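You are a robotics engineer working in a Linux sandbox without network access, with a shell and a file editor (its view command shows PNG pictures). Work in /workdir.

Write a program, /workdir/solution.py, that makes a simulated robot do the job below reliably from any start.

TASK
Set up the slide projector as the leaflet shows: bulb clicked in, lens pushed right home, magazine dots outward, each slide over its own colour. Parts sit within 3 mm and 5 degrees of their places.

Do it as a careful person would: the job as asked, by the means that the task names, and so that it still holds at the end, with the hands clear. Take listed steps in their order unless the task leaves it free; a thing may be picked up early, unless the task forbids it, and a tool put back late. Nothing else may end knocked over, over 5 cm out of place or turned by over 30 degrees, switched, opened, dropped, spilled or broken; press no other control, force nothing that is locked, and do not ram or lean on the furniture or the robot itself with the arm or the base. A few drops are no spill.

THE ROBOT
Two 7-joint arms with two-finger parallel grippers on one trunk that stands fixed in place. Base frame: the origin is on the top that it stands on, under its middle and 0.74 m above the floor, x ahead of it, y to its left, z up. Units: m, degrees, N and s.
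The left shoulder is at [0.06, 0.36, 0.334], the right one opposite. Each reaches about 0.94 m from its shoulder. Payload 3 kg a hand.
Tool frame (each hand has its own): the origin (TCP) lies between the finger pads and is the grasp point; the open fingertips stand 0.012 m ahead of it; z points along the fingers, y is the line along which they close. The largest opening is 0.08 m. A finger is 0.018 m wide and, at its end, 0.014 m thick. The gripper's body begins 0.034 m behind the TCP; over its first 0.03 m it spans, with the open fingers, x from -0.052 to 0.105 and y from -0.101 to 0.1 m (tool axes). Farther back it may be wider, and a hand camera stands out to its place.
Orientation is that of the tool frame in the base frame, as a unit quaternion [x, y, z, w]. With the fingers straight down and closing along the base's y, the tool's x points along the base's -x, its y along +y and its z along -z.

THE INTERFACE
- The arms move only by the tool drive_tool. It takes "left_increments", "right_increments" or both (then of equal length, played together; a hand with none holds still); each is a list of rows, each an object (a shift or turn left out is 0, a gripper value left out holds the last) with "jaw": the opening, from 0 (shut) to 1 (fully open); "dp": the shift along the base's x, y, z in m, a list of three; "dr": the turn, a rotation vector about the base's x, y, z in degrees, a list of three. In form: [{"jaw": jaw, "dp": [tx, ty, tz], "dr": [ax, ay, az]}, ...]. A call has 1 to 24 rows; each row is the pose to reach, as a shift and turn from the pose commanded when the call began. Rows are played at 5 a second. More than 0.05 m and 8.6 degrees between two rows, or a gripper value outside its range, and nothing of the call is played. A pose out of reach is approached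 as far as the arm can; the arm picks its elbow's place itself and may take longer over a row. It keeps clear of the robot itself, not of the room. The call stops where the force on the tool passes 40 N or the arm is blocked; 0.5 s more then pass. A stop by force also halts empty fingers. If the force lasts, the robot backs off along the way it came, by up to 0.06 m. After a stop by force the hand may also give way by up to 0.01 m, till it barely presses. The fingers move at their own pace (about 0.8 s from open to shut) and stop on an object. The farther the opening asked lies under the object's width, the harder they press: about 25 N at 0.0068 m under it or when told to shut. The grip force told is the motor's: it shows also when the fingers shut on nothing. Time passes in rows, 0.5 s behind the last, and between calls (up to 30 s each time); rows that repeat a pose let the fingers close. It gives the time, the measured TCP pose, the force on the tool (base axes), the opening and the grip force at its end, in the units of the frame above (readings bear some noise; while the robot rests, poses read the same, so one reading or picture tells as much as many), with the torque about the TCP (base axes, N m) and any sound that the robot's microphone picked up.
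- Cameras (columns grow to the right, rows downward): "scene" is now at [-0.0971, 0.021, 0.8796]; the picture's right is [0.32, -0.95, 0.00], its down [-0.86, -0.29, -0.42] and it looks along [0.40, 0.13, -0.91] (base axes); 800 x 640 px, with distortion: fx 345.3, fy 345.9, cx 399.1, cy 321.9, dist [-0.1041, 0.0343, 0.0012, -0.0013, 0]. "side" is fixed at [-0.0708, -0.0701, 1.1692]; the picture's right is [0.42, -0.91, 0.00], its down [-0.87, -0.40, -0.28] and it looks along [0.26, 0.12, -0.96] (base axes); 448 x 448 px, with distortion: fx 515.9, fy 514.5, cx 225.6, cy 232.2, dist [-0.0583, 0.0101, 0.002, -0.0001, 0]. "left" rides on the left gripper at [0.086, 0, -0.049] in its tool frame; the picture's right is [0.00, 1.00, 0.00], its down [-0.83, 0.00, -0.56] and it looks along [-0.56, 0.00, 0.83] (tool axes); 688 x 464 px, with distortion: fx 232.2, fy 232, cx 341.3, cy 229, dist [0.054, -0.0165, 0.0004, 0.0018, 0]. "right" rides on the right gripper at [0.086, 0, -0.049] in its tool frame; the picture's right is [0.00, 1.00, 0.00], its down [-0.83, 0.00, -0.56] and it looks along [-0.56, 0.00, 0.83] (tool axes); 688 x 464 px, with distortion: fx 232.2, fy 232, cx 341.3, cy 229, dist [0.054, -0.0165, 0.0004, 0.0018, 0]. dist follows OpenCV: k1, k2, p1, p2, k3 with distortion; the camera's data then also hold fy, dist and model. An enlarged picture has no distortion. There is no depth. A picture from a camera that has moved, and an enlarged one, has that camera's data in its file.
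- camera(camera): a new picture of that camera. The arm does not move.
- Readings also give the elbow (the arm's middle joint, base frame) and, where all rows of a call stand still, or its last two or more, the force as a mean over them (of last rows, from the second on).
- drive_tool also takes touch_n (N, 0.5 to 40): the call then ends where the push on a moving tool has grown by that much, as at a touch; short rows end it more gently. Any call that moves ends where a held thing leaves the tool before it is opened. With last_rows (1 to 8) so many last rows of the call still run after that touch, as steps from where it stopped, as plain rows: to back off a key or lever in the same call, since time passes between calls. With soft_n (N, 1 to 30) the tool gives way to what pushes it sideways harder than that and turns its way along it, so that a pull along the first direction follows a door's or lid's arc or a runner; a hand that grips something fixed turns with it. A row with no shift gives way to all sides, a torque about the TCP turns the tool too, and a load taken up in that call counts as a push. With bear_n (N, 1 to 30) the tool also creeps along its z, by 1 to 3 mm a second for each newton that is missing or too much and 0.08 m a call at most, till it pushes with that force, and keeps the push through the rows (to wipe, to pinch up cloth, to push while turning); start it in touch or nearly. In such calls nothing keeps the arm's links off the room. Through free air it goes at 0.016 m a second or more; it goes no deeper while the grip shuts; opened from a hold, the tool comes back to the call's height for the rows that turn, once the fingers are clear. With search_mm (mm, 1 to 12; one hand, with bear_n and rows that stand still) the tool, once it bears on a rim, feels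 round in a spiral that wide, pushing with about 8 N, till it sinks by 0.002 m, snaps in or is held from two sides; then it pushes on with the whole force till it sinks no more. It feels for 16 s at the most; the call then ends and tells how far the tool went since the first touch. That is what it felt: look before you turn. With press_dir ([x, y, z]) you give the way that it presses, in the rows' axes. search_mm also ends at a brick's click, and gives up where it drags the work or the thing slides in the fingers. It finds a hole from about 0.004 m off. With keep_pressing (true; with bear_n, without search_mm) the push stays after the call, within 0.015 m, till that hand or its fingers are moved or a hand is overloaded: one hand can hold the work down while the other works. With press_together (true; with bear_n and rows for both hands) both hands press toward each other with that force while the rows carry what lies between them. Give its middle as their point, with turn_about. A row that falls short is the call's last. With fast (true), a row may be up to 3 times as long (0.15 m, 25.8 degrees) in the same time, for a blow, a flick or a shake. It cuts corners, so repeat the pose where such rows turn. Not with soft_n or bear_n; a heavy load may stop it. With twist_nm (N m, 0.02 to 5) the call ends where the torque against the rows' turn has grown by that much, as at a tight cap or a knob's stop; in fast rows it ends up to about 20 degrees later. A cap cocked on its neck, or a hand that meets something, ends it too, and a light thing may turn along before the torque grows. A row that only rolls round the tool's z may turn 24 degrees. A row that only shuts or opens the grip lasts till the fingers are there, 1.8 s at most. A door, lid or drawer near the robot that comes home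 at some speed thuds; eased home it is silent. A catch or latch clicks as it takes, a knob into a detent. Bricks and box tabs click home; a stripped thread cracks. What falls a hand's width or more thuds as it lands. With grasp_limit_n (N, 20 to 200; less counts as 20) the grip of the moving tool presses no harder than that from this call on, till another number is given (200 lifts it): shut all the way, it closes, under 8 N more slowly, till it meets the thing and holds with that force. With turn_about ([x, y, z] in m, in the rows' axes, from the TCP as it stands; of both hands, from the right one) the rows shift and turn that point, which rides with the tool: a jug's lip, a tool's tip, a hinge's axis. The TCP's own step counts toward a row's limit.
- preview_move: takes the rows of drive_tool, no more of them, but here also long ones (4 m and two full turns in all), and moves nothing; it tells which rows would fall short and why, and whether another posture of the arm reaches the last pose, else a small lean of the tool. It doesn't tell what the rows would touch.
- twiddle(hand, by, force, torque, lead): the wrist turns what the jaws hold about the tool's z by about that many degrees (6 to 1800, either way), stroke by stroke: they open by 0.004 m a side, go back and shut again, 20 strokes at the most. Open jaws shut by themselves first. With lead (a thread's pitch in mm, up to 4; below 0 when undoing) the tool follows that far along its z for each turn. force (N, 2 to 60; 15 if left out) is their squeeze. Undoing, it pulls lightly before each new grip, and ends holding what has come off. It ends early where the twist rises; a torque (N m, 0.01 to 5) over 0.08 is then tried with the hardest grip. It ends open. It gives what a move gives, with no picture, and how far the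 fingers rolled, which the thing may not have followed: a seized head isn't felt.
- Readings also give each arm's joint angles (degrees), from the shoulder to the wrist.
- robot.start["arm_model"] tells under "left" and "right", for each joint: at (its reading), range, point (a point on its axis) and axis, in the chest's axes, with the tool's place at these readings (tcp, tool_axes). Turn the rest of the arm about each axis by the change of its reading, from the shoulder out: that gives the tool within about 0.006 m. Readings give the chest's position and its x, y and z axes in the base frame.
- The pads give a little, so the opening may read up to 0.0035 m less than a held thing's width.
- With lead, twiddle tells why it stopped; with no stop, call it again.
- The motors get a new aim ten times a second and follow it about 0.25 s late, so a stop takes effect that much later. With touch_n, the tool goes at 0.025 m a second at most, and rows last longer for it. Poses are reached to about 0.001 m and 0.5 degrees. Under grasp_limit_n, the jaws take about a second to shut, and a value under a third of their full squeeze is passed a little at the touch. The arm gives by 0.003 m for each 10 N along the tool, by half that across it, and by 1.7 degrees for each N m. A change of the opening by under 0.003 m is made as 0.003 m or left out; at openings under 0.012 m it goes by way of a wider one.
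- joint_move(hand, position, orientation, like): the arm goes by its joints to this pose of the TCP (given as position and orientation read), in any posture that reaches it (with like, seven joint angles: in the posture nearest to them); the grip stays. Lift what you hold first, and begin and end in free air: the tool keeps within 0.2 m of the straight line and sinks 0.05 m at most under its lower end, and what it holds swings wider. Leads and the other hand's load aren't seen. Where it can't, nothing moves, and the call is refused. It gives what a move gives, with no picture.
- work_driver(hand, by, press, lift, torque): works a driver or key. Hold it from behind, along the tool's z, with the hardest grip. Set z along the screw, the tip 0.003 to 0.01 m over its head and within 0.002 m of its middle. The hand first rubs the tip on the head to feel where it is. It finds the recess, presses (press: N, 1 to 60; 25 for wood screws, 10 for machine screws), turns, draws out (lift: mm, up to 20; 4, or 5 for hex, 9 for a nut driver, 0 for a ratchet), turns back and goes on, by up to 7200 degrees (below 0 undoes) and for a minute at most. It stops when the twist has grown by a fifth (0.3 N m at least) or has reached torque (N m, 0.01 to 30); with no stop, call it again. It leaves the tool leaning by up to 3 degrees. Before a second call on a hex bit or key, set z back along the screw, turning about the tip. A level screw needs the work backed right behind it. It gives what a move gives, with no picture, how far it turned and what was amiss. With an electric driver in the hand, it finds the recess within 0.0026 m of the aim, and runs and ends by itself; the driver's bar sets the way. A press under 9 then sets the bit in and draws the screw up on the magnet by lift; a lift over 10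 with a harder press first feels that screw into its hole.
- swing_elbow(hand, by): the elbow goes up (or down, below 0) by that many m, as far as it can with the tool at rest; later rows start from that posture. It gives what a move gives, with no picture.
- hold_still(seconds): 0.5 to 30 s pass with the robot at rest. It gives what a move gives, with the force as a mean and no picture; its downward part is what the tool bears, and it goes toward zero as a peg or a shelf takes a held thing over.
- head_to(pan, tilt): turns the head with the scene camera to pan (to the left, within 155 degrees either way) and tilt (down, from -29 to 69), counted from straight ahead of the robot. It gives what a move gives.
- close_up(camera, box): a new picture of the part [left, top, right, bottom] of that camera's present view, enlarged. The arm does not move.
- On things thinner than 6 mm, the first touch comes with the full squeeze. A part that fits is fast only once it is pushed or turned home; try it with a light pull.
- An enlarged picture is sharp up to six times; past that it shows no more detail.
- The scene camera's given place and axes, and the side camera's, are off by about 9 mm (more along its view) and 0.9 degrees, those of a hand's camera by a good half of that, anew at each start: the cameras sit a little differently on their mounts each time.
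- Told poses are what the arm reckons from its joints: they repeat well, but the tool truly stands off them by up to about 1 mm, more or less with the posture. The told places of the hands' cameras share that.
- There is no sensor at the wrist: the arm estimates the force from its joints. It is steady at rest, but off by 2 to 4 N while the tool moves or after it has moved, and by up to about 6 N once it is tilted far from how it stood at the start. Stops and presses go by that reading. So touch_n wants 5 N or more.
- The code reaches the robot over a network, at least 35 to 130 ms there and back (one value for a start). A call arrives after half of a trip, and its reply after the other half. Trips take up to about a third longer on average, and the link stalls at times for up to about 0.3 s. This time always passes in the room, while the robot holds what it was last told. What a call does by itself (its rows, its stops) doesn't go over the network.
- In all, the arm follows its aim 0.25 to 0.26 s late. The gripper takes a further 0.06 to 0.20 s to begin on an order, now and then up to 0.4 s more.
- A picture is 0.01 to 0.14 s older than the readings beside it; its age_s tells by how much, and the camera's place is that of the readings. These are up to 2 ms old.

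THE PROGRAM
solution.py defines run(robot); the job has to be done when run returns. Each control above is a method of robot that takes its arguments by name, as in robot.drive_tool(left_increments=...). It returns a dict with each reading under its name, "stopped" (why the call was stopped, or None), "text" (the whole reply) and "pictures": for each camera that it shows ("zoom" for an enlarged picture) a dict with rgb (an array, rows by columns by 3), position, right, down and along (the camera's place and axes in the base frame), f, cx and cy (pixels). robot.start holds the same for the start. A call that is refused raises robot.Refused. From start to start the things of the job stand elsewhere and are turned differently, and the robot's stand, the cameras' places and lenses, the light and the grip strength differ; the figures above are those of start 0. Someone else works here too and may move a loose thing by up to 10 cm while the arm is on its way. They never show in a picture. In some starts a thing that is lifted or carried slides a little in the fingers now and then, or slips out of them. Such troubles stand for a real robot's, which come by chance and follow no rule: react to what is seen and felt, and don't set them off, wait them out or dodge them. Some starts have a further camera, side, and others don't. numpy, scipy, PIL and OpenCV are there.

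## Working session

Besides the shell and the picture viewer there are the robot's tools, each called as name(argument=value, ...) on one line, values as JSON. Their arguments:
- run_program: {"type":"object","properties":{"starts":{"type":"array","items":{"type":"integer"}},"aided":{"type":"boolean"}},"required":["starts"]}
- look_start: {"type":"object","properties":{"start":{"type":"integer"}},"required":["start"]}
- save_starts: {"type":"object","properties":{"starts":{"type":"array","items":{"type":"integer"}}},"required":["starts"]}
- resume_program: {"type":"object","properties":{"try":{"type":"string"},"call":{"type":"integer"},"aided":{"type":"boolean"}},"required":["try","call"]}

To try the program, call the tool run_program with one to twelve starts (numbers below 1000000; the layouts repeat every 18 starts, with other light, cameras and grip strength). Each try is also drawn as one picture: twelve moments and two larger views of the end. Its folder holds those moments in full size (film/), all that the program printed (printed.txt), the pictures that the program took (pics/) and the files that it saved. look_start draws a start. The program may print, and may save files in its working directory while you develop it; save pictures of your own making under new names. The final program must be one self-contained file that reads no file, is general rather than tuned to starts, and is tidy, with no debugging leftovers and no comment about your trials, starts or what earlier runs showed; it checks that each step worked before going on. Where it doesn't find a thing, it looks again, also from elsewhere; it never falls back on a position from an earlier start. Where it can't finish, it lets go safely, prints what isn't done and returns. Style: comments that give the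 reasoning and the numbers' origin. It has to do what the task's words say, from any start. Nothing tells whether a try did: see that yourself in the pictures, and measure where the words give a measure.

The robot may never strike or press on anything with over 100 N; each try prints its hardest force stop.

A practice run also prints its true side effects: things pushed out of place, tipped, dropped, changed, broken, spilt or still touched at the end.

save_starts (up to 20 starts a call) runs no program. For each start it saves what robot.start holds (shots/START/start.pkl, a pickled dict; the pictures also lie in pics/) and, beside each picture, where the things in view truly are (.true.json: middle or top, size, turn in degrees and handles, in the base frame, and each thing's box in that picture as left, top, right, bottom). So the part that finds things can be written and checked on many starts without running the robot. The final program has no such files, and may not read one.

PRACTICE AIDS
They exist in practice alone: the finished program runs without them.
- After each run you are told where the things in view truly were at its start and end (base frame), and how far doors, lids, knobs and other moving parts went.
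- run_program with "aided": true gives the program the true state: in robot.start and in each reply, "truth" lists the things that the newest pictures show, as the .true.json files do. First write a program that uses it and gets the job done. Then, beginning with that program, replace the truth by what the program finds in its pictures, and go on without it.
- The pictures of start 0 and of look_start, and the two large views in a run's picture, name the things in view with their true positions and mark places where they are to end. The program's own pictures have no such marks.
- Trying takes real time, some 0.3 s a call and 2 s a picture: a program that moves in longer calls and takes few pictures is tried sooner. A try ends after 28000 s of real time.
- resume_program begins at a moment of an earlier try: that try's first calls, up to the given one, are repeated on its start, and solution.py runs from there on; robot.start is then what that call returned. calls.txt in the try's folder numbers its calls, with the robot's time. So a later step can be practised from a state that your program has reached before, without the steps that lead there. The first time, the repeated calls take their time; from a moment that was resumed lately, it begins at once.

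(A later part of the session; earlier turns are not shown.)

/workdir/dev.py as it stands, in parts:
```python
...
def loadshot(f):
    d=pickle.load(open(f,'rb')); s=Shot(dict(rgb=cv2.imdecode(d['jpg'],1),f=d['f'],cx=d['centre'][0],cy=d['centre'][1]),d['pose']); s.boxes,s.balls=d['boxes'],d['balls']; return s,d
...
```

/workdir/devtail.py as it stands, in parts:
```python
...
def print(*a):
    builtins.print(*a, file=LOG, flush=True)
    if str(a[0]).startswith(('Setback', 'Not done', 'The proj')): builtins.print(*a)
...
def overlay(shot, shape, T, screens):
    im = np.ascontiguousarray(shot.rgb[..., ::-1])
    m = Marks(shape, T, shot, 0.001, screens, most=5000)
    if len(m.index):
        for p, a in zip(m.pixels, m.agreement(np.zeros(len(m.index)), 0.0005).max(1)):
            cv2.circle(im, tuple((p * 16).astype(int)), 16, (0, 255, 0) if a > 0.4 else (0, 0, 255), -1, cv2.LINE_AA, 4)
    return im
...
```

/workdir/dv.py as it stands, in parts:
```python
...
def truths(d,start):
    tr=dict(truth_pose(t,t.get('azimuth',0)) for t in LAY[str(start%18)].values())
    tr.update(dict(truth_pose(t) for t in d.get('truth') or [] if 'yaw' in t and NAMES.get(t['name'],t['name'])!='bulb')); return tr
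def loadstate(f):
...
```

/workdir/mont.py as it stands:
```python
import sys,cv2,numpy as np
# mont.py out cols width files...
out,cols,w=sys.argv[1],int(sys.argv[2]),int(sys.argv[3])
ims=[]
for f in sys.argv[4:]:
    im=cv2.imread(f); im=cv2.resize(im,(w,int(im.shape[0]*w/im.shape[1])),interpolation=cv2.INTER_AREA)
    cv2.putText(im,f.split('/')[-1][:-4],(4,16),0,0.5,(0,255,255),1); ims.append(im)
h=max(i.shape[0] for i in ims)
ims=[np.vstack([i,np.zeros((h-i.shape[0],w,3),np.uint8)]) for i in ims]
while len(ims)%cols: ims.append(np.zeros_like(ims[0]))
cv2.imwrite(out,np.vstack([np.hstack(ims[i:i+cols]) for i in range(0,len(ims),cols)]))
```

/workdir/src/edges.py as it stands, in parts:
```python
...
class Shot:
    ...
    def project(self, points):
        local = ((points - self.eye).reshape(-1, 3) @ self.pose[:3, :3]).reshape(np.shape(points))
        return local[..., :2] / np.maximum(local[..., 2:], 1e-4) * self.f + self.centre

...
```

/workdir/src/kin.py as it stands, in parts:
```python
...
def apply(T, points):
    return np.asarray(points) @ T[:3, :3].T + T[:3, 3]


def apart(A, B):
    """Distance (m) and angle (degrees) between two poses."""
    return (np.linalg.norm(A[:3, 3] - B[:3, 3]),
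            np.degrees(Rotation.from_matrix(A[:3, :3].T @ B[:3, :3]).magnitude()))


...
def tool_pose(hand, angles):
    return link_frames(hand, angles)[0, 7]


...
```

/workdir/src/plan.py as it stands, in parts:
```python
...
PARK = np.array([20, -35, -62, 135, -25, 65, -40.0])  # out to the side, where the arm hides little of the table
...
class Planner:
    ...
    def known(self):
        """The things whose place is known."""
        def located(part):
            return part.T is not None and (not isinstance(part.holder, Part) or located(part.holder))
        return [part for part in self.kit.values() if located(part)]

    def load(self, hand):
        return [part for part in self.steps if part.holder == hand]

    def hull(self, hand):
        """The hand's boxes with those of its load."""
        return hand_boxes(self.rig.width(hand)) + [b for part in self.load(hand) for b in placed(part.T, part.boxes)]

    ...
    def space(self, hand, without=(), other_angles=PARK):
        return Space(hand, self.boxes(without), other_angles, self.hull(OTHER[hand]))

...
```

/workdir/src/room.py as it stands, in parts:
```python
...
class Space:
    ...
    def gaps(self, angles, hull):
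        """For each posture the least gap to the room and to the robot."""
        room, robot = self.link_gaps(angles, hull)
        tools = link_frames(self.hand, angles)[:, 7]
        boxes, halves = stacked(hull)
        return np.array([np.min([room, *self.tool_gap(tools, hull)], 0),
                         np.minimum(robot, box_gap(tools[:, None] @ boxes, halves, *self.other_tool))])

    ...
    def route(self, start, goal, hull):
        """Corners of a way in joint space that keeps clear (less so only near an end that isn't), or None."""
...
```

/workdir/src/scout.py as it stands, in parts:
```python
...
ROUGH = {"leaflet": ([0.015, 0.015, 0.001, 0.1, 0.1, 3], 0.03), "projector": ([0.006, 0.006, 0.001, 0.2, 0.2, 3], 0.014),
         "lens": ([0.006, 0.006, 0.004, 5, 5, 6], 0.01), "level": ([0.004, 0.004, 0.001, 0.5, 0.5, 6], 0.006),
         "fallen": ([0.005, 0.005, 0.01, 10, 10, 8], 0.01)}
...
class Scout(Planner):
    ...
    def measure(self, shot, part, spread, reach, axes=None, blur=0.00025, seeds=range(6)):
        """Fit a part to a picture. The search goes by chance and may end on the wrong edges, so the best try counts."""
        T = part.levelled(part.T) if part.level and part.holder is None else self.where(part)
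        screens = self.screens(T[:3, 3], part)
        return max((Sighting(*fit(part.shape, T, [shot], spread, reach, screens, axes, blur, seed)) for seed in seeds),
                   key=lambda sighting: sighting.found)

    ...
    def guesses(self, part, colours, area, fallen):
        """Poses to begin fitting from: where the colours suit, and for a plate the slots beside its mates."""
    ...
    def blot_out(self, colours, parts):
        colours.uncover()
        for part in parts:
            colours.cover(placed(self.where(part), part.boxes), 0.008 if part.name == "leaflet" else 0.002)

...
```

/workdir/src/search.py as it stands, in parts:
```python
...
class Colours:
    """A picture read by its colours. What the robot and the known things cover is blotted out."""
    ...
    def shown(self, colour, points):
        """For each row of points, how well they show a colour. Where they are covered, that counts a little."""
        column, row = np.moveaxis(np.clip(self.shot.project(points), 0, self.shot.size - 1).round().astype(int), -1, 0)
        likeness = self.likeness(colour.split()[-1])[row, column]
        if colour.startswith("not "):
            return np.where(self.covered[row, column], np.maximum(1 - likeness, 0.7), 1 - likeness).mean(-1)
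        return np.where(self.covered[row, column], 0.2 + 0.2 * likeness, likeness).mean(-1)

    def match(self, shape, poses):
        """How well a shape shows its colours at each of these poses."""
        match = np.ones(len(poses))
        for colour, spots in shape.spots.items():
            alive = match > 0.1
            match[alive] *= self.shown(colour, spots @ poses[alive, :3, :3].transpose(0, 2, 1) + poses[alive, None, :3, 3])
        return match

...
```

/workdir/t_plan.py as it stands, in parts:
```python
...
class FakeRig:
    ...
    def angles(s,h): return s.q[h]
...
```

```bash
cd /workdir/runs/030_start17; python3 ../../mont.py ../../v/a.png 3 520 f051_lens.jpg f053_lens.jpg f060_lens.jpg o000.jpg f001_condenser.jpg f005_condenser.jpg; ls film; sed -n 74,90p calls.txt; cat ../../src/kin.py | sed -n 60,153p
```

```text
00_0s.png
01_46s.png
02_85s.png
03_127s.png
04_197s.png
05_274s.png
06_338s.png
07_476s.png
08_659s.png
09_812s.png
10_950s.png
11_1055s.png
74 111.6 s joint_move
75 114.3 s joint_move
76 117.0 s joint_move
77 119.6 s joint_move
78 120.9 s joint_move
79 121.0 s preview_move
80 122.2 s hold_still
81 126.9 s joint_move
82 128.7 s joint_move
83 130.5 s joint_move
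84 132.2 s joint_move
85 133.9 s joint_move
86 135.9 s joint_move
87 140.5 s joint_move
88 142.2 s joint_move
89 144.1 s joint_move
90 145.3 s hold_still
    return np.degrees(np.arctan2(T[1, 0], T[0, 0]))


# ---------------------------------------------------------------- the arms' kinematics
# Link table (a, d, alpha in degrees; Craig's convention), as the axes of arm_model give it.
LINKS = [(0, 0.334, 0), (0, 0, -90), (0, 0.316, 90), (0.0825, 0, 90), (-0.0825, 0.384, -90), (0, 0, 90),
         (0.088, 0, 90)]
TOOL_LENGTH = 0.207  # from the sixth axis to the TCP, along the seventh
ANGLE_ZERO = np.array([0, 0, 0, 0, 0, 180, 0.0])
ANGLE_SIGN = {"right": np.array([1, 1, 1, -1, 1, -1, 1.0]), "left": np.array([-1, 1, -1, -1, -1, -1, -1.0])}
LOW = np.array([-164, -99, -164, 6, -164, -33, -209.0])
HIGH = np.array([164, 99, 164, 174, 164, 179, 119.0])
FOOT = {"left": np.array([0.06, 0.36, 0.0]), "right": np.array([0.06, -0.36, 0.0])}
OTHER = {"left": "right", "right": "left"}
FLANGE = shift(z=TOOL_LENGTH) @ turn("z", 180)


def link_frames(hand, angles):
    """Frames of the seven links and of the tool, (n, 8, 4, 4), for n rows of joint readings."""
    q = np.radians(np.atleast_2d(angles) * ANGLE_SIGN[hand] + ANGLE_ZERO)
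    out = np.zeros((len(q), 8, 4, 4))
    T = pose(FOOT[hand])
    for i, (a, d, alpha) in enumerate(LINKS):
        c, s = np.cos(q[:, i]), np.sin(q[:, i])
        ca, sa = np.cos(np.radians(alpha)), np.sin(np.radians(alpha))
        A = np.zeros((len(q), 4, 4))
        A[:, 0, 0], A[:, 0, 1], A[:, 0, 3] = c, -s, a
        A[:, 1, 0], A[:, 1, 1], A[:, 1, 2], A[:, 1, 3] = s * ca, c * ca, -sa, -sa * d
        A[:, 2, 0], A[:, 2, 1], A[:, 2, 2], A[:, 2, 3] = s * sa, c * sa, ca, ca * d
        A[:, 3, 3] = 1
        T = out[:, i] = T @ A
    out[:, 7] = T @ FLANGE
    return out


def tool_pose(hand, angles):
    return link_frames(hand, angles)[0, 7]


def postures(hand, T, step=4.0):
    """All joint readings that put the tool at T, in closed form for a grid of the last joint's angle."""
    a7 = np.arange(LOW[6] + 1, HIGH[6], step)
    q7 = np.radians(a7 * ANGLE_SIGN[hand][6])
    F7 = T @ inv(FLANGE)
    z7 = F7[:3, 2]
    x6 = np.outer(np.cos(q7), F7[:3, 0]) - np.outer(np.sin(q7), F7[:3, 1])
    y6 = -z7
    z6 = np.cross(x6, y6)
    w = F7[:3, 3] - LINKS[6][0] * x6 - FOOT[hand] - [0, 0, LINKS[0][1]]  # shoulder to wrist
    upper, fore, offset = LINKS[2][1], LINKS[4][1], LINKS[3][0]
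    l1, l2 = np.hypot(upper, offset), np.hypot(fore, offset)
    reach = np.linalg.norm(w, axis=1)
    with np.errstate(invalid="ignore", divide="ignore"):
        inner = np.arccos((l1 ** 2 + l2 ** 2 - reach ** 2) / (2 * l1 * l2))
        q4 = inner - np.pi - np.arctan2(offset, upper) - np.arctan2(offset, fore)
        # The wrist seen from the shoulder, in the fourth link's plane: along its x and along the forearm.
        wx = -offset + offset * np.cos(q4) + upper * np.sin(q4)
        wy = fore - offset * np.sin(q4) + upper * np.cos(q4)
        u, v = (w * x6).sum(1), w @ y6
        phase, swing = np.arctan2(u, v), np.arccos(wy / np.hypot(u, v))
        found = []
        for branch in (1, -1):
            q6 = (phase + branch * swing + np.pi / 2) % (2 * np.pi) - np.pi / 2
            z5 = np.sin(q6)[:, None] * x6 + np.cos(q6)[:, None] * y6
            x5 = np.cos(q6)[:, None] * x6 - np.sin(q6)[:, None] * y6
            x4 = (w - wy[:, None] * z5) / wx[:, None]
            z4 = np.cross(x4, z5)
            q5 = np.arctan2(-(x5 * z4).sum(1), (x5 * x4).sum(1))
            x3 = np.cos(q4)[:, None] * x4 - np.sin(q4)[:, None] * z5
            z3 = np.sin(q4)[:, None] * x4 + np.cos(q4)[:, None] * z5
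            for side in (1, -1):
                q2 = side * np.arccos(np.clip(z3[:, 2], -1, 1))
                q1 = np.arctan2(side * z3[:, 1], side * z3[:, 0])
                z2 = np.stack([-np.sin(q1), np.cos(q1), 0 * q1], 1)
                q3 = np.arctan2((x3 * z2).sum(1), (x3 * np.cross(z2, z3)).sum(1))
                q = np.degrees(np.stack([q1, q2, q3, q4, q5, q6, q7], 1))
                found.append((q - ANGLE_ZERO) * ANGLE_SIGN[hand])
        found = np.vstack(found)
        return found[((found > LOW) & (found < HIGH)).all(1)]


def follow(hand, angles, T):
    """Where the least joint motion takes each posture when the tool goes to T; NaN where it doesn't get there."""
    angles = np.array(angles, float, ndmin=2)
    for _ in range(7):
        F = link_frames(hand, angles)
        axes, tool = F[:, :7, :3, 2] * ANGLE_SIGN[hand][:, None], F[:, 7]
        J = np.concatenate([np.cross(axes, tool[:, None, :3, 3] - F[:, :7, :3, 3]), axes], -1)
        error = np.hstack([T[:3, 3] - tool[:, :3, 3],
                           Rotation.from_matrix(T[:3, :3] @ tool[:, :3, :3].transpose(0, 2, 1)).as_rotvec()])
        step = J @ np.linalg.solve(J.transpose(0, 2, 1) @ J + 1e-5 * np.eye(6), error[..., None])
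        angles += np.clip(np.degrees(step[..., 0]), -20, 20)
    angles[np.abs(error).max(1) > 0.001] = np.nan
    return angles
```

View /workdir/v/a.png

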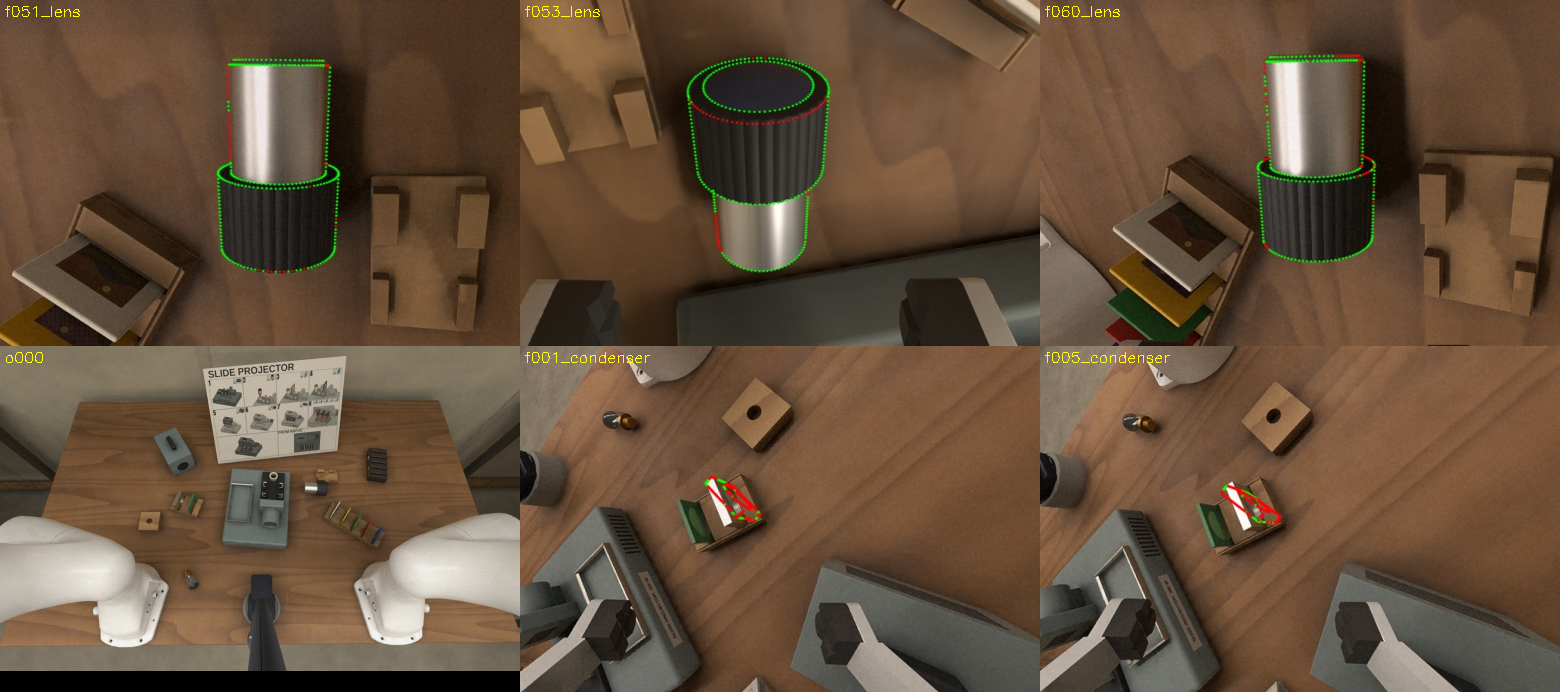

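```bash
cd /workdir; cat dv.py | head -70; cat src/search.py; ls runs/030_start17/s*.pkl
```

```text
from dev import *
import dev; everything(); from dev import *
exec(open('devtail.py').read().split('_measure = ')[0].replace("LOG = open('log.txt', 'w')","LOG=sys.stdout").replace('def print','def _print'))
LAY=json.load(open('layouts.json'))
def truths(d,start):
    tr=dict(truth_pose(t,t.get('azimuth',0)) for t in LAY[str(start%18)].values())
    tr.update(dict(truth_pose(t) for t in d.get('truth') or [] if 'yaw' in t and NAMES.get(t['name'],t['name'])!='bulb')); return tr
def loadstate(f):
    d=pickle.load(open(f,'rb')); rig=Rig.__new__(Rig); rig.read,rig.mount,rig.head=d['read'],d['mount'],d['head']; rig.rested=True
    J=Job(rig)
    for n,q in d['parts'].items():
        p=J.kit[n]
        for k in 'T level sure fast last decoys seat'.split(): setattr(p,k,q[k])
        p.holder=J.kit.get(q['holder'],q['holder'])
        if q['grip']: p.grip=(p.grips+p.spare+[Grip(*q['grip'])])[q['gi']]
    J.walls,J.bare,J.failures,J.area,J.table=d['walls'],d['bare'],d['failures'],d['area'],d['table']; J.racks={J.kit[n]:b for n,b in d['racks'].items()}
    return J
def gi(p,g): return ([x is g for x in p.grips+p.spare]+[True]).index(True)


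# ---------------------------------------------------------------- finding things by their colours
WOOD = np.float32([140, 98, 66])  # each picture is balanced so that the table shows this colour
# Brightness, warmth and greenness of each colour in such pictures, and how widely each of them scatters.
PAINTS = {"wood": (4.65, 0.69, 0.02, 0.35, 0.13, 0.05), "pine": (4.95, 0.64, 0.045, 0.18, 0.1, 0.05),
          "hole": (4.1, 0.65, 0.03, 0.35, 0.25, 0.08), "enamel": (4.9, 0.03, 0.04, 0.35, 0.12, 0.06),
          "black": (4.1, 0.17, 0, 0.3, 0.2, 0.06), "steel": (5.15, 0.2, 0.01, 0.55, 0.18, 0.06),
          "glass": (4.67, 0.25, 0.015, 0.45, 0.22, 0.06), "brass": (4.45, 1.08, 0.22, 0.6, 0.35, 0.12),
          "grey": (4.95, 0.26, 0.03, 0.4, 0.13, 0.06), "jade": (4.55, 0.03, 0.37, 0.4, 0.17, 0.13),
          "red": (4.35, 1.2, -0.42, 0.5, 0.35, 0.18), "white": (5.3, 0.23, 0.01, 0.35, 0.15, 0.06),
          "blue": (4.5, -0.6, -0.15, 0.5, 0.4, 0.15), "yellow": (4.8, 1.3, 0.36, 0.5, 0.4, 0.16),
          "green": (4.4, 0.22, 0.5, 0.5, 0.2, 0.18)}
VIVID = ("red", "blue", "yellow", "green")  # close to, these look purer still
RIVALS = {"green": "jade", "jade": "green", "white": "grey", "grey": "white"}  # these are easily mistaken
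BALL = unit([v for v in itertools.product((-1, 0, 1), repeat=3) if any(v)])  # points all round a unit ball


class Colours:
    """A picture read by its colours. What the robot and the known things cover is blotted out."""

    def __init__(self, shot):
        self.shot, self.maps = shot, {}
        pixels = shot.rgb[::4, ::4].reshape(-1, 3).astype(np.float32)
        r, g, b = np.log(pixels + 5).T
        wood = (r - b > 0.45) & (r - b < 1.2) & (abs(g - (r + b) / 2) < 0.12)
        gain = WOOD / np.median(pixels[wood], 0) if wood.mean() > 0.03 else 1.15
        r, g, b = np.moveaxis(np.log(cv2.GaussianBlur(shot.rgb.astype(np.float32), (0, 0), 0.7) * gain + 12), -1, 0)
        self.channels = np.dstack([(r + g + b) / 3, r - b, g - (r + b) / 2])
        self.covered = np.zeros(shot.rgb.shape[:2], np.uint8)
        self.uncover()

    def uncover(self):
        """Leave only the robot blotted out."""
        self.covered[:] = 0
        self.cover(self.shot.boxes + FRAME_BOXES)
        for *centre, radius in self.shot.balls:
            self.blot(centre + 1.15 * radius * BALL)

    def blot(self, points):
        if (apply(inv(self.shot.pose), points)[:, 2] > 0.01).any():
            pixels = np.clip(self.shot.project(points), -2e4, 2e4).astype(np.int32)
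            cv2.fillConvexPoly(self.covered, cv2.convexHull(pixels), 1)

    def cover(self, boxes, margin=0.001):
        for T, half in boxes:
            self.blot(apply(T, SIGNS * (half + margin)))

    def likeness(self, colour):
        """A map of how well the pixels match a colour, 0 to 1."""
        if colour not in self.maps:
            like = self.nearness(colour)
            self.maps[colour] = like * np.minimum(like / self.nearness(RIVALS[colour]), 1) if colour in RIVALS else like
        return self.maps[colour]

    def nearness(self, colour):
        middle, scatter = np.float32(PAINTS[colour]).reshape(2, 3)
        hue, channels = middle / scatter * np.float32([0, 1, 1]), self.channels / scatter
        if colour in VIVID:
            channels[..., 1:] /= np.maximum(channels @ hue / (hue @ hue), 1)[..., None]
        return 1 / (1 + np.square(np.square(channels - middle / scatter) @ np.ones(3, np.float32)) / 3)

    def table(self):
        """Two opposite corners of the table, a little inside its edges, from the wide stretches of wood in the picture."""
        wood = cv2.morphologyEx((cv2.blur(self.likeness("wood"), (9, 9)) > 0.4).astype(np.uint8), cv2.MORPH_OPEN, np.ones((35, 35)))
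        _, labels, sizes, _ = cv2.connectedComponentsWithStats(wood)
        wood &= (sizes[:, 4] > 0.05 * wood.sum())[labels]
        points = np.vstack([self.shot.on_level(np.argwhere(wood)[::50, ::-1], 0), *FOOT.values()])[:, :2]
        return np.maximum(points.min(0) + 0.025, [-0.03, -0.8]), np.minimum(points.max(0) - 0.025, [0.9, 0.8])

    def plain(self):
        """Where the picture shows wood with no more contrast than its grain has."""
        contrast = cv2.morphologyEx(self.channels[..., 0], cv2.MORPH_GRADIENT, np.ones((7, 7)))
        return (self.likeness("wood") > 0.3) & (contrast < 0.3) & (self.covered == 0)

    def shown(self, colour, points):
        """For each row of points, how well they show a colour. Where they are covered, that counts a little."""
        column, row = np.moveaxis(np.clip(self.shot.project(points), 0, self.shot.size - 1).round().astype(int), -1, 0)
        likeness = self.likeness(colour.split()[-1])[row, column]
        if colour.startswith("not "):
            return np.where(self.covered[row, column], np.maximum(1 - likeness, 0.7), 1 - likeness).mean(-1)
        return np.where(self.covered[row, column], 0.2 + 0.2 * likeness, likeness).mean(-1)

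    def match(self, shape, poses):
        """How well a shape shows its colours at each of these poses."""
        match = np.ones(len(poses))
        for colour, spots in shape.spots.items():
            alive = match > 0.1
            match[alive] *= self.shown(colour, spots @ poses[alive, :3, :3].transpose(0, 2, 1) + poses[alive, None, :3, 3])
        return match

    def candidates(self, shape, stance, area, most=5):
        """The poses in this stance, between these two corners of an area, that match best: (match, pose)."""
        def posed(places):
            poses = np.tile(SAME, (len(places), 1, 1))
            poses[:, :2, 3], poses[:, :3, :3] = places[:, :2], Rotation.from_rotvec(places[:, 2:] * Z).as_matrix()
            return poses @ stance

        colour, key = shape.key[0], apply(stance, shape.key[1])
        size = np.linalg.norm(np.vstack(list(shape.spots.values())), axis=1).max()
        step, yaws = min(size / 10, 0.015), np.radians(np.arange(0, 360, 10))
        seeds = self.shot.on_level(np.argwhere((self.likeness(colour) > 0.4) > self.covered)[:, ::-1], key[2])[:, :2]
        seeds = seeds[((seeds > area[0]) & (seeds < area[1])).all(1)]
        cells, index, counts = np.unique(np.round(seeds / step) @ [1, 1e4], return_inverse=True, return_counts=True)
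        if not len(cells):
            return []
        seeds = np.column_stack([np.bincount(index, seeds[:, i]) / counts for i in (0, 1)])
        yaws, seeds = np.tile(yaws, len(seeds)), np.repeat(seeds, len(yaws), 0)
        c, s = np.cos(yaws), np.sin(yaws)
        places = np.column_stack([seeds[:, 0] - c * key[0] + s * key[1], seeds[:, 1] - s * key[0] - c * key[1], yaws])
        match = np.concatenate([self.match(shape, posed(some)) for some in np.array_split(places, len(places) // 5000 + 1)])
        rng, found = np.random.default_rng(0), []
        while len(found) < most and match.max() > 0.14:
            best = places[np.argmax(match)]
            match[np.linalg.norm(places[:, :2] - best[:2], axis=1) < size / 2] = 0
            for narrow in (1, 0.6, 0.3):
                tries = best + np.vstack([O, rng.normal(size=(150, 3))]) * [step, step, 0.1] * narrow
                matches = self.match(shape, posed(tries))
                best = tries[np.argsort(-matches)[:8]].mean(0)
            found.append((matches.max(), posed(best[None])[0]))
        return found
runs/030_start17/s002.pkl
runs/030_start17/s003.pkl
runs/030_start17/s007.pkl
runs/030_start17/s051.pkl
runs/030_start17/s053.pkl
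runs/030_start17/s056.pkl
runs/030_start17/s060.pkl
runs/030_start17/s072.pkl
runs/030_start17/s077.pkl
```

```bash
cd /workdir; cat > t44.py <<'E'
from dv import *
J=loadstate('runs/030_start17/s007.pkl'); rig=J.rig
hand='left'; q=rig.angles(hand); print(q)
sp=J.space(hand,(),rig.angles('right'))
way=sp.route(q,PARK,J.hull(hand)); 
for w in way:
    n=max(1,int(np.ceil(np.abs(w-q).max()/60)))
    for i in range(n):
        a=q+(w-q)*(i+1)/n; print(a.round(), tool_pose(hand,a)[:3,3].round(3), sp.gaps(a[None],J.hull(hand)).ravel())
    q=w
print(J.failures)
E
OMP_NUM_THREADS=1 python3 t44.py; grep -c unlike runs/02[789]*/log.txt runs/030*/log.txt | tr '\n' ' '; grep -h "near the robot" -B3 runs/029*/log.txt runs/030*/log.txt | grep "plan_pick\|put_in\|set_down\|hand_over\|show" | cut -c1-150
```

```text
[ 74.5 -48.8  62.1  81.9  -7.4 101.2 -66.6]
[ 49. -71.  24. 103. -10.  80. -55.] [-0.038  0.176  0.855] [0.06 0.06]
[ 24. -93. -14. 125. -13.  59. -44.] [0.141 0.493 0.834] [0.06 0.06]
[ 20. -35. -62. 135. -25.  65. -40.] [0.375 0.685 0.327] [0.06 0.06]
[('left', array([[ 0.534,  0.496,  0.685,  0.066],
       [ 0.305, -0.869,  0.391,  0.196],
       [ 0.788,  0.   , -0.615,  0.02 ],
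       [ 0.   ,  0.   ,  0.   ,  1.   ]]))]
runs/027_start0/log.txt:6 runs/027_start1/log.txt:1 runs/027_start2/log.txt:0 runs/027_start3/log.txt:1 runs/028_start0/log.txt:7 runs/028_start2/log.txt:1 runs/028_start4/log.txt:0 runs/028_start5/log.txt:5 runs/028_start6/log.txt:13 runs/028_start7/log.txt:3 runs/029_start10/log.txt:0 runs/029_start11/log.txt:2 runs/029_start2/log.txt:2 runs/029_start7/log.txt:2 runs/029_start8/log.txt:0 runs/029_start9/log.txt:2 runs/030_start12/log.txt:2 runs/030_start13/log.txt:1 runs/030_start14/log.txt:6 runs/030_start15/log.txt:6 runs/030_start16/log.txt:5 runs/030_start17/log.txt:4    plan_pick -> red slide 14.4 left grip w3 c0.0 visit 4.3 [ 72.  26.   7. 116.  -5.  38.  95.]
   plan_pick -> red slide 14.4 left grip w3 c0.0 visit 4.3 [ 72.  26.   7. 116.  -5.  38.  95.]
   plan_pick -> white slide 7.36 left grip w3 c2.0 visit 3.4 [ 69.  20.   7. 127.  18.  29.  97.]
   plan_pick -> white slide 7.36 left grip w3 c2.0 visit 3.4 [ 69.  20.   7. 127.  18.  29.  97.]
   plan_pick -> red slide 9.02 left grip w3 c2.0 visit 5.0 [ 69.  34.   3. 103.  15.  40.  96.]
   plan_pick -> red slide 9.02 left grip w3 c2.0 visit 5.0 [ 69.  34.   3. 103.  15.  40.  96.]
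   plan_pick -> white slide 11.3 left grip w3 c2.0 visit 6.0 [ 69.  20.   7. 127.  18.  29.  97.]
   plan_pick -> white slide 11.3 left grip w3 c2.0 visit 6.0 [ 69.  20.   7. 127.  18.  29.  97.]
   plan_pick -> bulb 14.4 left grip w28 c3.7 visit 9.0 [ 33. -52. 113. 160.  35.  64. -54.]
```

View /workdir/runs/030_start17/film/03_127s.png

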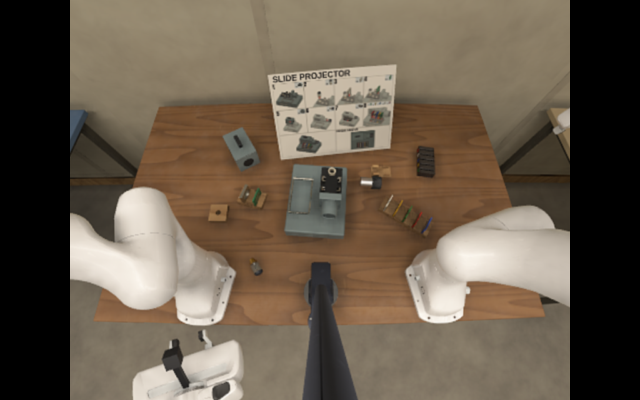

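```bash
cd /workdir; cat > t45.py <<'E'
from dv import *
J=loadstate('runs/030_start17/s003.pkl')
sh,d=loadshot('runs/030_start17/o003.pkl') if isinstance(loadshot('runs/030_start17/o003.pkl'),tuple) else (loadshot('runs/030_start17/o003.pkl'),pickle.load(open('runs/030_start17/o003.pkl','rb')))
tr=truths(d,17); p=J.kit['condenser']; print(p.T, p.last, p.decoys)
C=Colours(sh); J.blot_out(C,J.known())
T=tr['condenser']; print('match true',C.match(p.shape,T[None]), {c:C.shown(c,apply(T,s)[None]).round(2) for c,s in p.shape.spots.items()})
for c,s in p.shape.spots.items():
    px=sh.project(apply(T,s)).round().astype(int); print(c,C.channels[px[:,1],px[:,0]].round(2)[:12].tolist())
for g in J.guesses(p,C,J.area,False):
    p.T=g; r=J.measure(sh,p,*ROUGH['level'],blur=0.0006); print(apart(g,T),C.match(p.shape,g[None]),r.found,r.share,apart(r.T,T))
p.T=T; r=J.measure(sh,p,*ROUGH['level'],blur=0.0006); print('from truth',r.found,r.share)
x,y=sh.project(T[:3,3]).astype(int)
im=overlay(sh,p.shape,T,[])
cv2.imwrite('v/a.png',cv2.resize(np.hstack([sh.rgb[y-70:y+70,x-90:x+90,::-1],im[y-70:y+70,x-90:x+90]]),None,fx=3,fy=3))
E
OMP_NUM_THREADS=1 python3 t45.py; sed -n 1,83p src/parts.py; sed -n 106,189p src/parts.py
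```

```text
None None []
match true [0.722] {'grey': array([0.99], dtype=float32), 'not grey': array([0.73], dtype=float32)}
grey [[4.880000114440918, 0.27000001072883606, 0.03999999910593033], [4.889999866485596, 0.27000001072883606, 0.05000000074505806], [4.900000095367432, 0.27000001072883606, 0.05000000074505806], [4.889999866485596, 0.2800000011920929, 0.05000000074505806], [4.860000133514404, 0.28999999165534973, 0.05000000074505806], [4.860000133514404, 0.3199999928474426, 0.029999999329447746], [5.070000171661377, 0.2800000011920929, 0.009999999776482582]]
not grey [[4.889999866485596, 0.3700000047683716, 0.03999999910593033], [4.880000114440918, 0.36000001430511475, 0.019999999552965164], [4.869999885559082, 0.3700000047683716, 0.019999999552965164], [4.820000171661377, 0.4000000059604645, 0.029999999329447746], [4.789999961853027, 0.5099999904632568, 0.019999999552965164], [4.590000152587891, 0.5299999713897705, 0.03999999910593033], [4.579999923706055, 0.4000000059604645, 0.07999999821186066], [4.449999809265137, 0.4699999988079071, 0.07000000029802322], [4.480000019073486, 0.6200000047683716, 0.029999999329447746], [4.360000133514404, 0.7699999809265137, 0.05999999865889549], [4.579999923706055, 0.6899999976158142, 0.019999999552965164], [4.650000095367432, 0.6800000071525574, 0.029999999329447746]]
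(np.float64(0.0021915415947999805), np.float64(178.68644553261282)) [0.902] 0.40865606869606513 1.0 (np.float64(0.003335153038238194), np.float64(175.62054190221002))
(np.float64(0.0012688505384905364), np.float64(1.4499199439827442)) [0.66] 0.4048051369160494 1.0 (np.float64(0.003294173310868879), np.float64(4.127341061538741))
(np.float64(0.41801714076050217), np.float64(117.8236085522887)) [0.583] 0.19705792912329775 1.0 (np.float64(0.41806542578843064), np.float64(117.8492459169123))
(np.float64(0.02250535303010164), np.float64(6.3797452796487395)) [0.541] 0.20397141249710252 1.0 (np.float64(0.024336492250866936), np.float64(9.677002519628903))
(np.float64(0.4333276604311671), np.float64(118.92973654951565)) [0.517] 0.19064746745217948 1.0 (np.float64(0.4337993860964616), np.float64(118.7131610923044))
(np.float64(0.02473649070202279), np.float64(179.7577061584643)) [0.531] 0.3086106800712285 1.0 (np.float64(0.018522552332550943), np.float64(179.45281282296014))
from truth 0.40615451858869067 1.0


# ---------------------------------------------------------------- the parts
# All sizes are in mm. They were measured by fitting these edge models to enlarged pictures.
X, Y, Z = np.eye(3)
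O = np.zeros(3)
DARK, WARM, COOL = (-1, 0, 0), (0, 1, 0), (0, -1, 0)  # tones, against the wood


def fingers_shape(width):
    """The fingers' clearest lines as the hand's own camera sees them, in the tool frame."""
    s = Shape(0.7)
    for side in (1, -1):
        for a, b in (((9, 9.3, -5), (9, 9.3, 7)), ((9, 14.26, -5), (9, 14.15, 7)), ((9, 1.5, 9.5), (9, 12.5, 9.5)),
                     ((-9, 1.5, -5.4), (-9, 6.5, -5.4)), ((8, 7.96, -6), (-8, 7.96, -6)),
                     ((9.2, 16.08, -7), (9.2, 24.5, -20)), ((9.2, 8.58, -7), (9.2, 15.4, -18)),
                     ((-9.2, 8.6, -7), (-9.2, 14.5, -18))):
            s.line(*((np.array([a, b]) + Y * width * 500) * [1, side, 1]), X, X)
    return s


def feet_shape():
    """The outline of the arms' foot plates on the table, as the head's camera sees it."""
    outline = [(72, 0), (69, 20), (60.5, 37.5), (48, 52.5), (34.5, 62.5), (24, 69.5), (15, 83), (9, 90), (3, 94), (-5, 94),
               (-135, 68), (-146, 51), (-152, 33), (-154.5, 15), (-154.5, -15), (-152, -33), (-146, -51), (-135, -70)]
    s = Shape(3.0)
    for foot in FOOT.values():
        points = [foot * 1000 + [x, -y * np.sign(foot[1]), 0] for x, y in outline]
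            s.line(a, b, Z, Z)
    return s


AXIS_Y, AXIS_Z = 42, 84  # the projector's optical axis, in its frame: x toward the lens, z up from the table
SOCKET_X, CONDENSER_X, FILTER_X, TRAY_Y = -93, -54, -18, -54
PITCH = 22  # of the magazine's slots and dots
WINDOW = (17.3, 11.5)  # half the width and height of a slide's picture


def projector_shape():
    s = Shape()
    s.block(-125, 125, -95, 95, -10, 50, 6)
    s.block(-113, 3, AXIS_Y - 36, AXIS_Y + 36, 47, 58.2, 2.5)
    s.block(-113, 3, AXIS_Y - 36, AXIS_Y + 36, 50, 51, outline=True)
    socket = np.array([SOCKET_X, AXIS_Y, 0])
    s.drum(socket, "z", 13, 58, 70, hides=False)
    s.drum(socket, "z", 13, 58, 66.5, rims=(False, False), flanks=False)
    s.ring(socket, "z", 8.2, 70, (0, 1), (-1, 1))
    for side in (1, -1):
        for x, half in ((CONDENSER_X, 8.4), (FILTER_X, 5.9)):
            back = [(30.5, 58), (30.5, 83.8), (28.6, 83.8), (26.4, 80.4), (26.4, 58)]
            s.bar([(AXIS_Y + side * y, z) for y, z in back], x - half, x + half, "yzx")
            for way in (1, -1):
                cheek = [(0, 58), (0, 83.8), (0.8, 83.8), (3, 80.4), (3, 58)]
                s.bar([(x + way * (half - d), z) for d, z in cheek], AXIS_Y + side * 20.2, AXIS_Y + side * 26.4, "xzy")
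        wall = [(0, 50), (0, 59), (2.2, 59), (4.1, 56.6), (4.1, 50)]
        s.bar([(side * (64 - d), z) for d, z in wall], TRAY_Y - 34.2, TRAY_Y + 34.2, "xzy")
        s.bar([(TRAY_Y + side * (34.2 - d), z) for d, z in wall], -60, 60, "yzx", ends=False)
    s.block(14, 36, AXIS_Y - 34, AXIS_Y + 34, 45, 118, 3)
    s.block(13.7, 15, AXIS_Y - 17, AXIS_Y + 17, 72, 96)
    barrel = np.array([0, AXIS_Y, AXIS_Z])
    s.drum(barrel, "x", 24.5, 36, 78, rims=(False, True), hides=False)
    s.drum(barrel, "x", 24.5, 36, 73.5, rims=(False, False), flanks=False)
    s.ring(barrel, "x", 20.5, 78, (0, 1), (-1, 1))
    s.ring(barrel, "x", 18.5, 76, (-1, 1), (-1, 0))
    # Only what shows whether or not the parts are in.
    s.paint("enamel", 75, 117, -87, 5, 50, 50)
    s.paint("enamel", -117, -75, -87, -5, 50, 50)
    s.paint("enamel", 10, 117, 87, 87, 50, 50)
    for way in (1, -1):
        s.paint("not enamel", way * 150, way * 150, -80, 0, 25, 25)
        s.paint("not enamel", 10, 110, way * 120, way * 120, 25, 25)
    return s


PROJECTOR_BOXES = ([box(-125, 125, -95, 95, 0, 50), box(-113, 3, 6, 78, 50, 58), box(-106, -80, 29, 55, 58, 70),
                    box(14, 36, 8, 76, 50, 118), box(36, 78, 17.5, 66.5, 50, 100), box(36, 78, 26, 58, 100, 108.5),
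                    box(-64, 64, -88.2, -84, 50, 59), box(-64, 64, -24, -19.8, 50, 59),
                    box(-64, -60, -84, -24, 50, 59), box(60, 64, -84, -24, 50, 59)]
                   + [box(x - half, x + half, AXIS_Y + side * 20, AXIS_Y + side * 30.5, 58, 84)
                      for x, half in ((CONDENSER_X, 8.4), (FILTER_X, 5.9)) for side in (1, -1)])


    s.paint("black", -13, 13, -13, 13, 14, 28)
    s.paint("steel", -8, 8, -8, 8, -28, -12)
    for way in (1, -1):
        s.paint("not black", 0, 0, way * 42, way * 42, 10, 30)
        s.paint("not steel", 0, 0, way * 35, way * 35, -30, -10)
    return s


def plate_shape(colour, thickness, side, rounding, glass=0.0):
    """A square frame, x across it."""
    s = Shape(1.0)
    s.paint(colour, 0, 0, -22, 22, side / 2 - 1.5, side / 2 - 1.5)
    s.paint("not " + colour, 0, 0, -22, 22, side / 2 + 8, side / 2 + 8)
    for way in (1, -1):
        s.paint(colour, 0, 0, way * (side / 2 - 2), way * (side / 2 - 2), 20 if colour == "grey" else 4, 20)
        s.paint("not " + colour, way * (thickness / 2 + 5), way * (thickness / 2 + 5), -18, 18, side / 2 + 3, side / 2 + 3)
    s.block(-thickness / 2, thickness / 2, -side / 2, side / 2, -side / 2, side / 2, rounding)
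    # Seen edge-on, only its corners tell where it lies in its plane, so they get many points.
    for y, z in SIGNS[:4, 1:]:
        corner = (y * Y + z * Z) * (side / 2 - 0.3 * rounding)
        s.edge(corner + np.linspace(-1, 1, 12)[:, None] * (thickness / 2 - rounding) * X, X, y * Y, z * Z)
    for way in (1, -1):
        if glass:
            s.ring(O, "x", glass, way * thickness / 2, (0, way), (0, way))
        else:
            window = [(way * thickness / 2, y * WINDOW[0], z * WINDOW[1]) for y, z in ((1, 1), (1, -1), (-1, -1), (-1, 1), (1, 1))]
            for a, b in zip(window, window[1:]):
                s.line(a, b, way * X, way * X, printed=True)
    return s


def cover_shape():
    s = Shape()
    s.block(-62, 62, -40, 40, 0, 78)
    s.block(-25, 25, -7, 7, 73, 96, 2.5)
    s.paint("black", -18, 18, -3, 3, 91, 91)
    for way in (1, -1):
        s.paint("enamel", way * 42, way * 56, -34, 34, 78, 78)
        s.paint("enamel", -56, 56, way * 34, way * 34, 78, 78)
    return s


def magazine_shape():
    """The dots are on its -y side."""
    s = Shape()
    for k in range(-2, 4):
        back, front = max((k - 1) * PITCH + 2, -59), min(k * PITCH - 2, 59)
        top = ([(back, 26), (back + 2, 28)] if k > -2 else [(back, 28)]) + (
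            [(front - 2, 28), (front, 26)] if k < 3 else [(front, 28)])
        s.bar([(back, 0)] + top + [(front, 0)], -26.2, 26.2, "xzy", ends=False)
    for side in (1, -1):
        s.bar([(side * y, z) for y, z in ((29, 0), (29, 28), (27.6, 28), (26.2, 26.2), (26.2, 0))], -59, 59, "yzx")
    s.paint("black", -54, 54, -24, 24, 26, 26)
    for way in (1, -1):
        s.paint("not black", -54, 54, way * 45, way * 45, 14, 14)
        s.paint("not black", way * 75, way * 75, -24, 24, 14, 14)
    return s


def block_shape():
    """The wooden block with a hole for the bulb."""
    s = Shape(2.0)
    s.block(-30, 30, -30, 30, 0, 19)
    s.ring(O, "z", 8.5, 19, (0, 1), (0, 1))
    s.paint("hole", -3, 3, -3, 3, 19, 19)
    for way in (1, -1):
        s.paint("pine", way * 24, way * 24, -24, 24, 19, 19)
        s.paint("pine", -12, 12, way * 24, way * 24, 19, 19)
    return s


def leaflet_shape():
    """A card folded to a roof, the printed side toward -y."""
    s = Shape(6.0)
    s.bar([(-96.5, 0), (52, 265), (96.5, 0)], -210, 210, "yzx")
    for z in (10, 50, 90):
        y = -96.5 + z * 148.5 / 265
        s.paint("white", -195, 195, y, y, z, z)
        s.paint("not wood", -195, 195, y, y, z, z)
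    # The wall behind may be as pale as the card, so only the table serves to tell where it ends.
    s.paint("wood", -195, 195, -115, -115, 0, 0)
    s.paint("wood", -230, -230, -90, -70, 0, 0)
    s.paint("wood", 230, 230, -90, -70, 0, 0)
    return s
```

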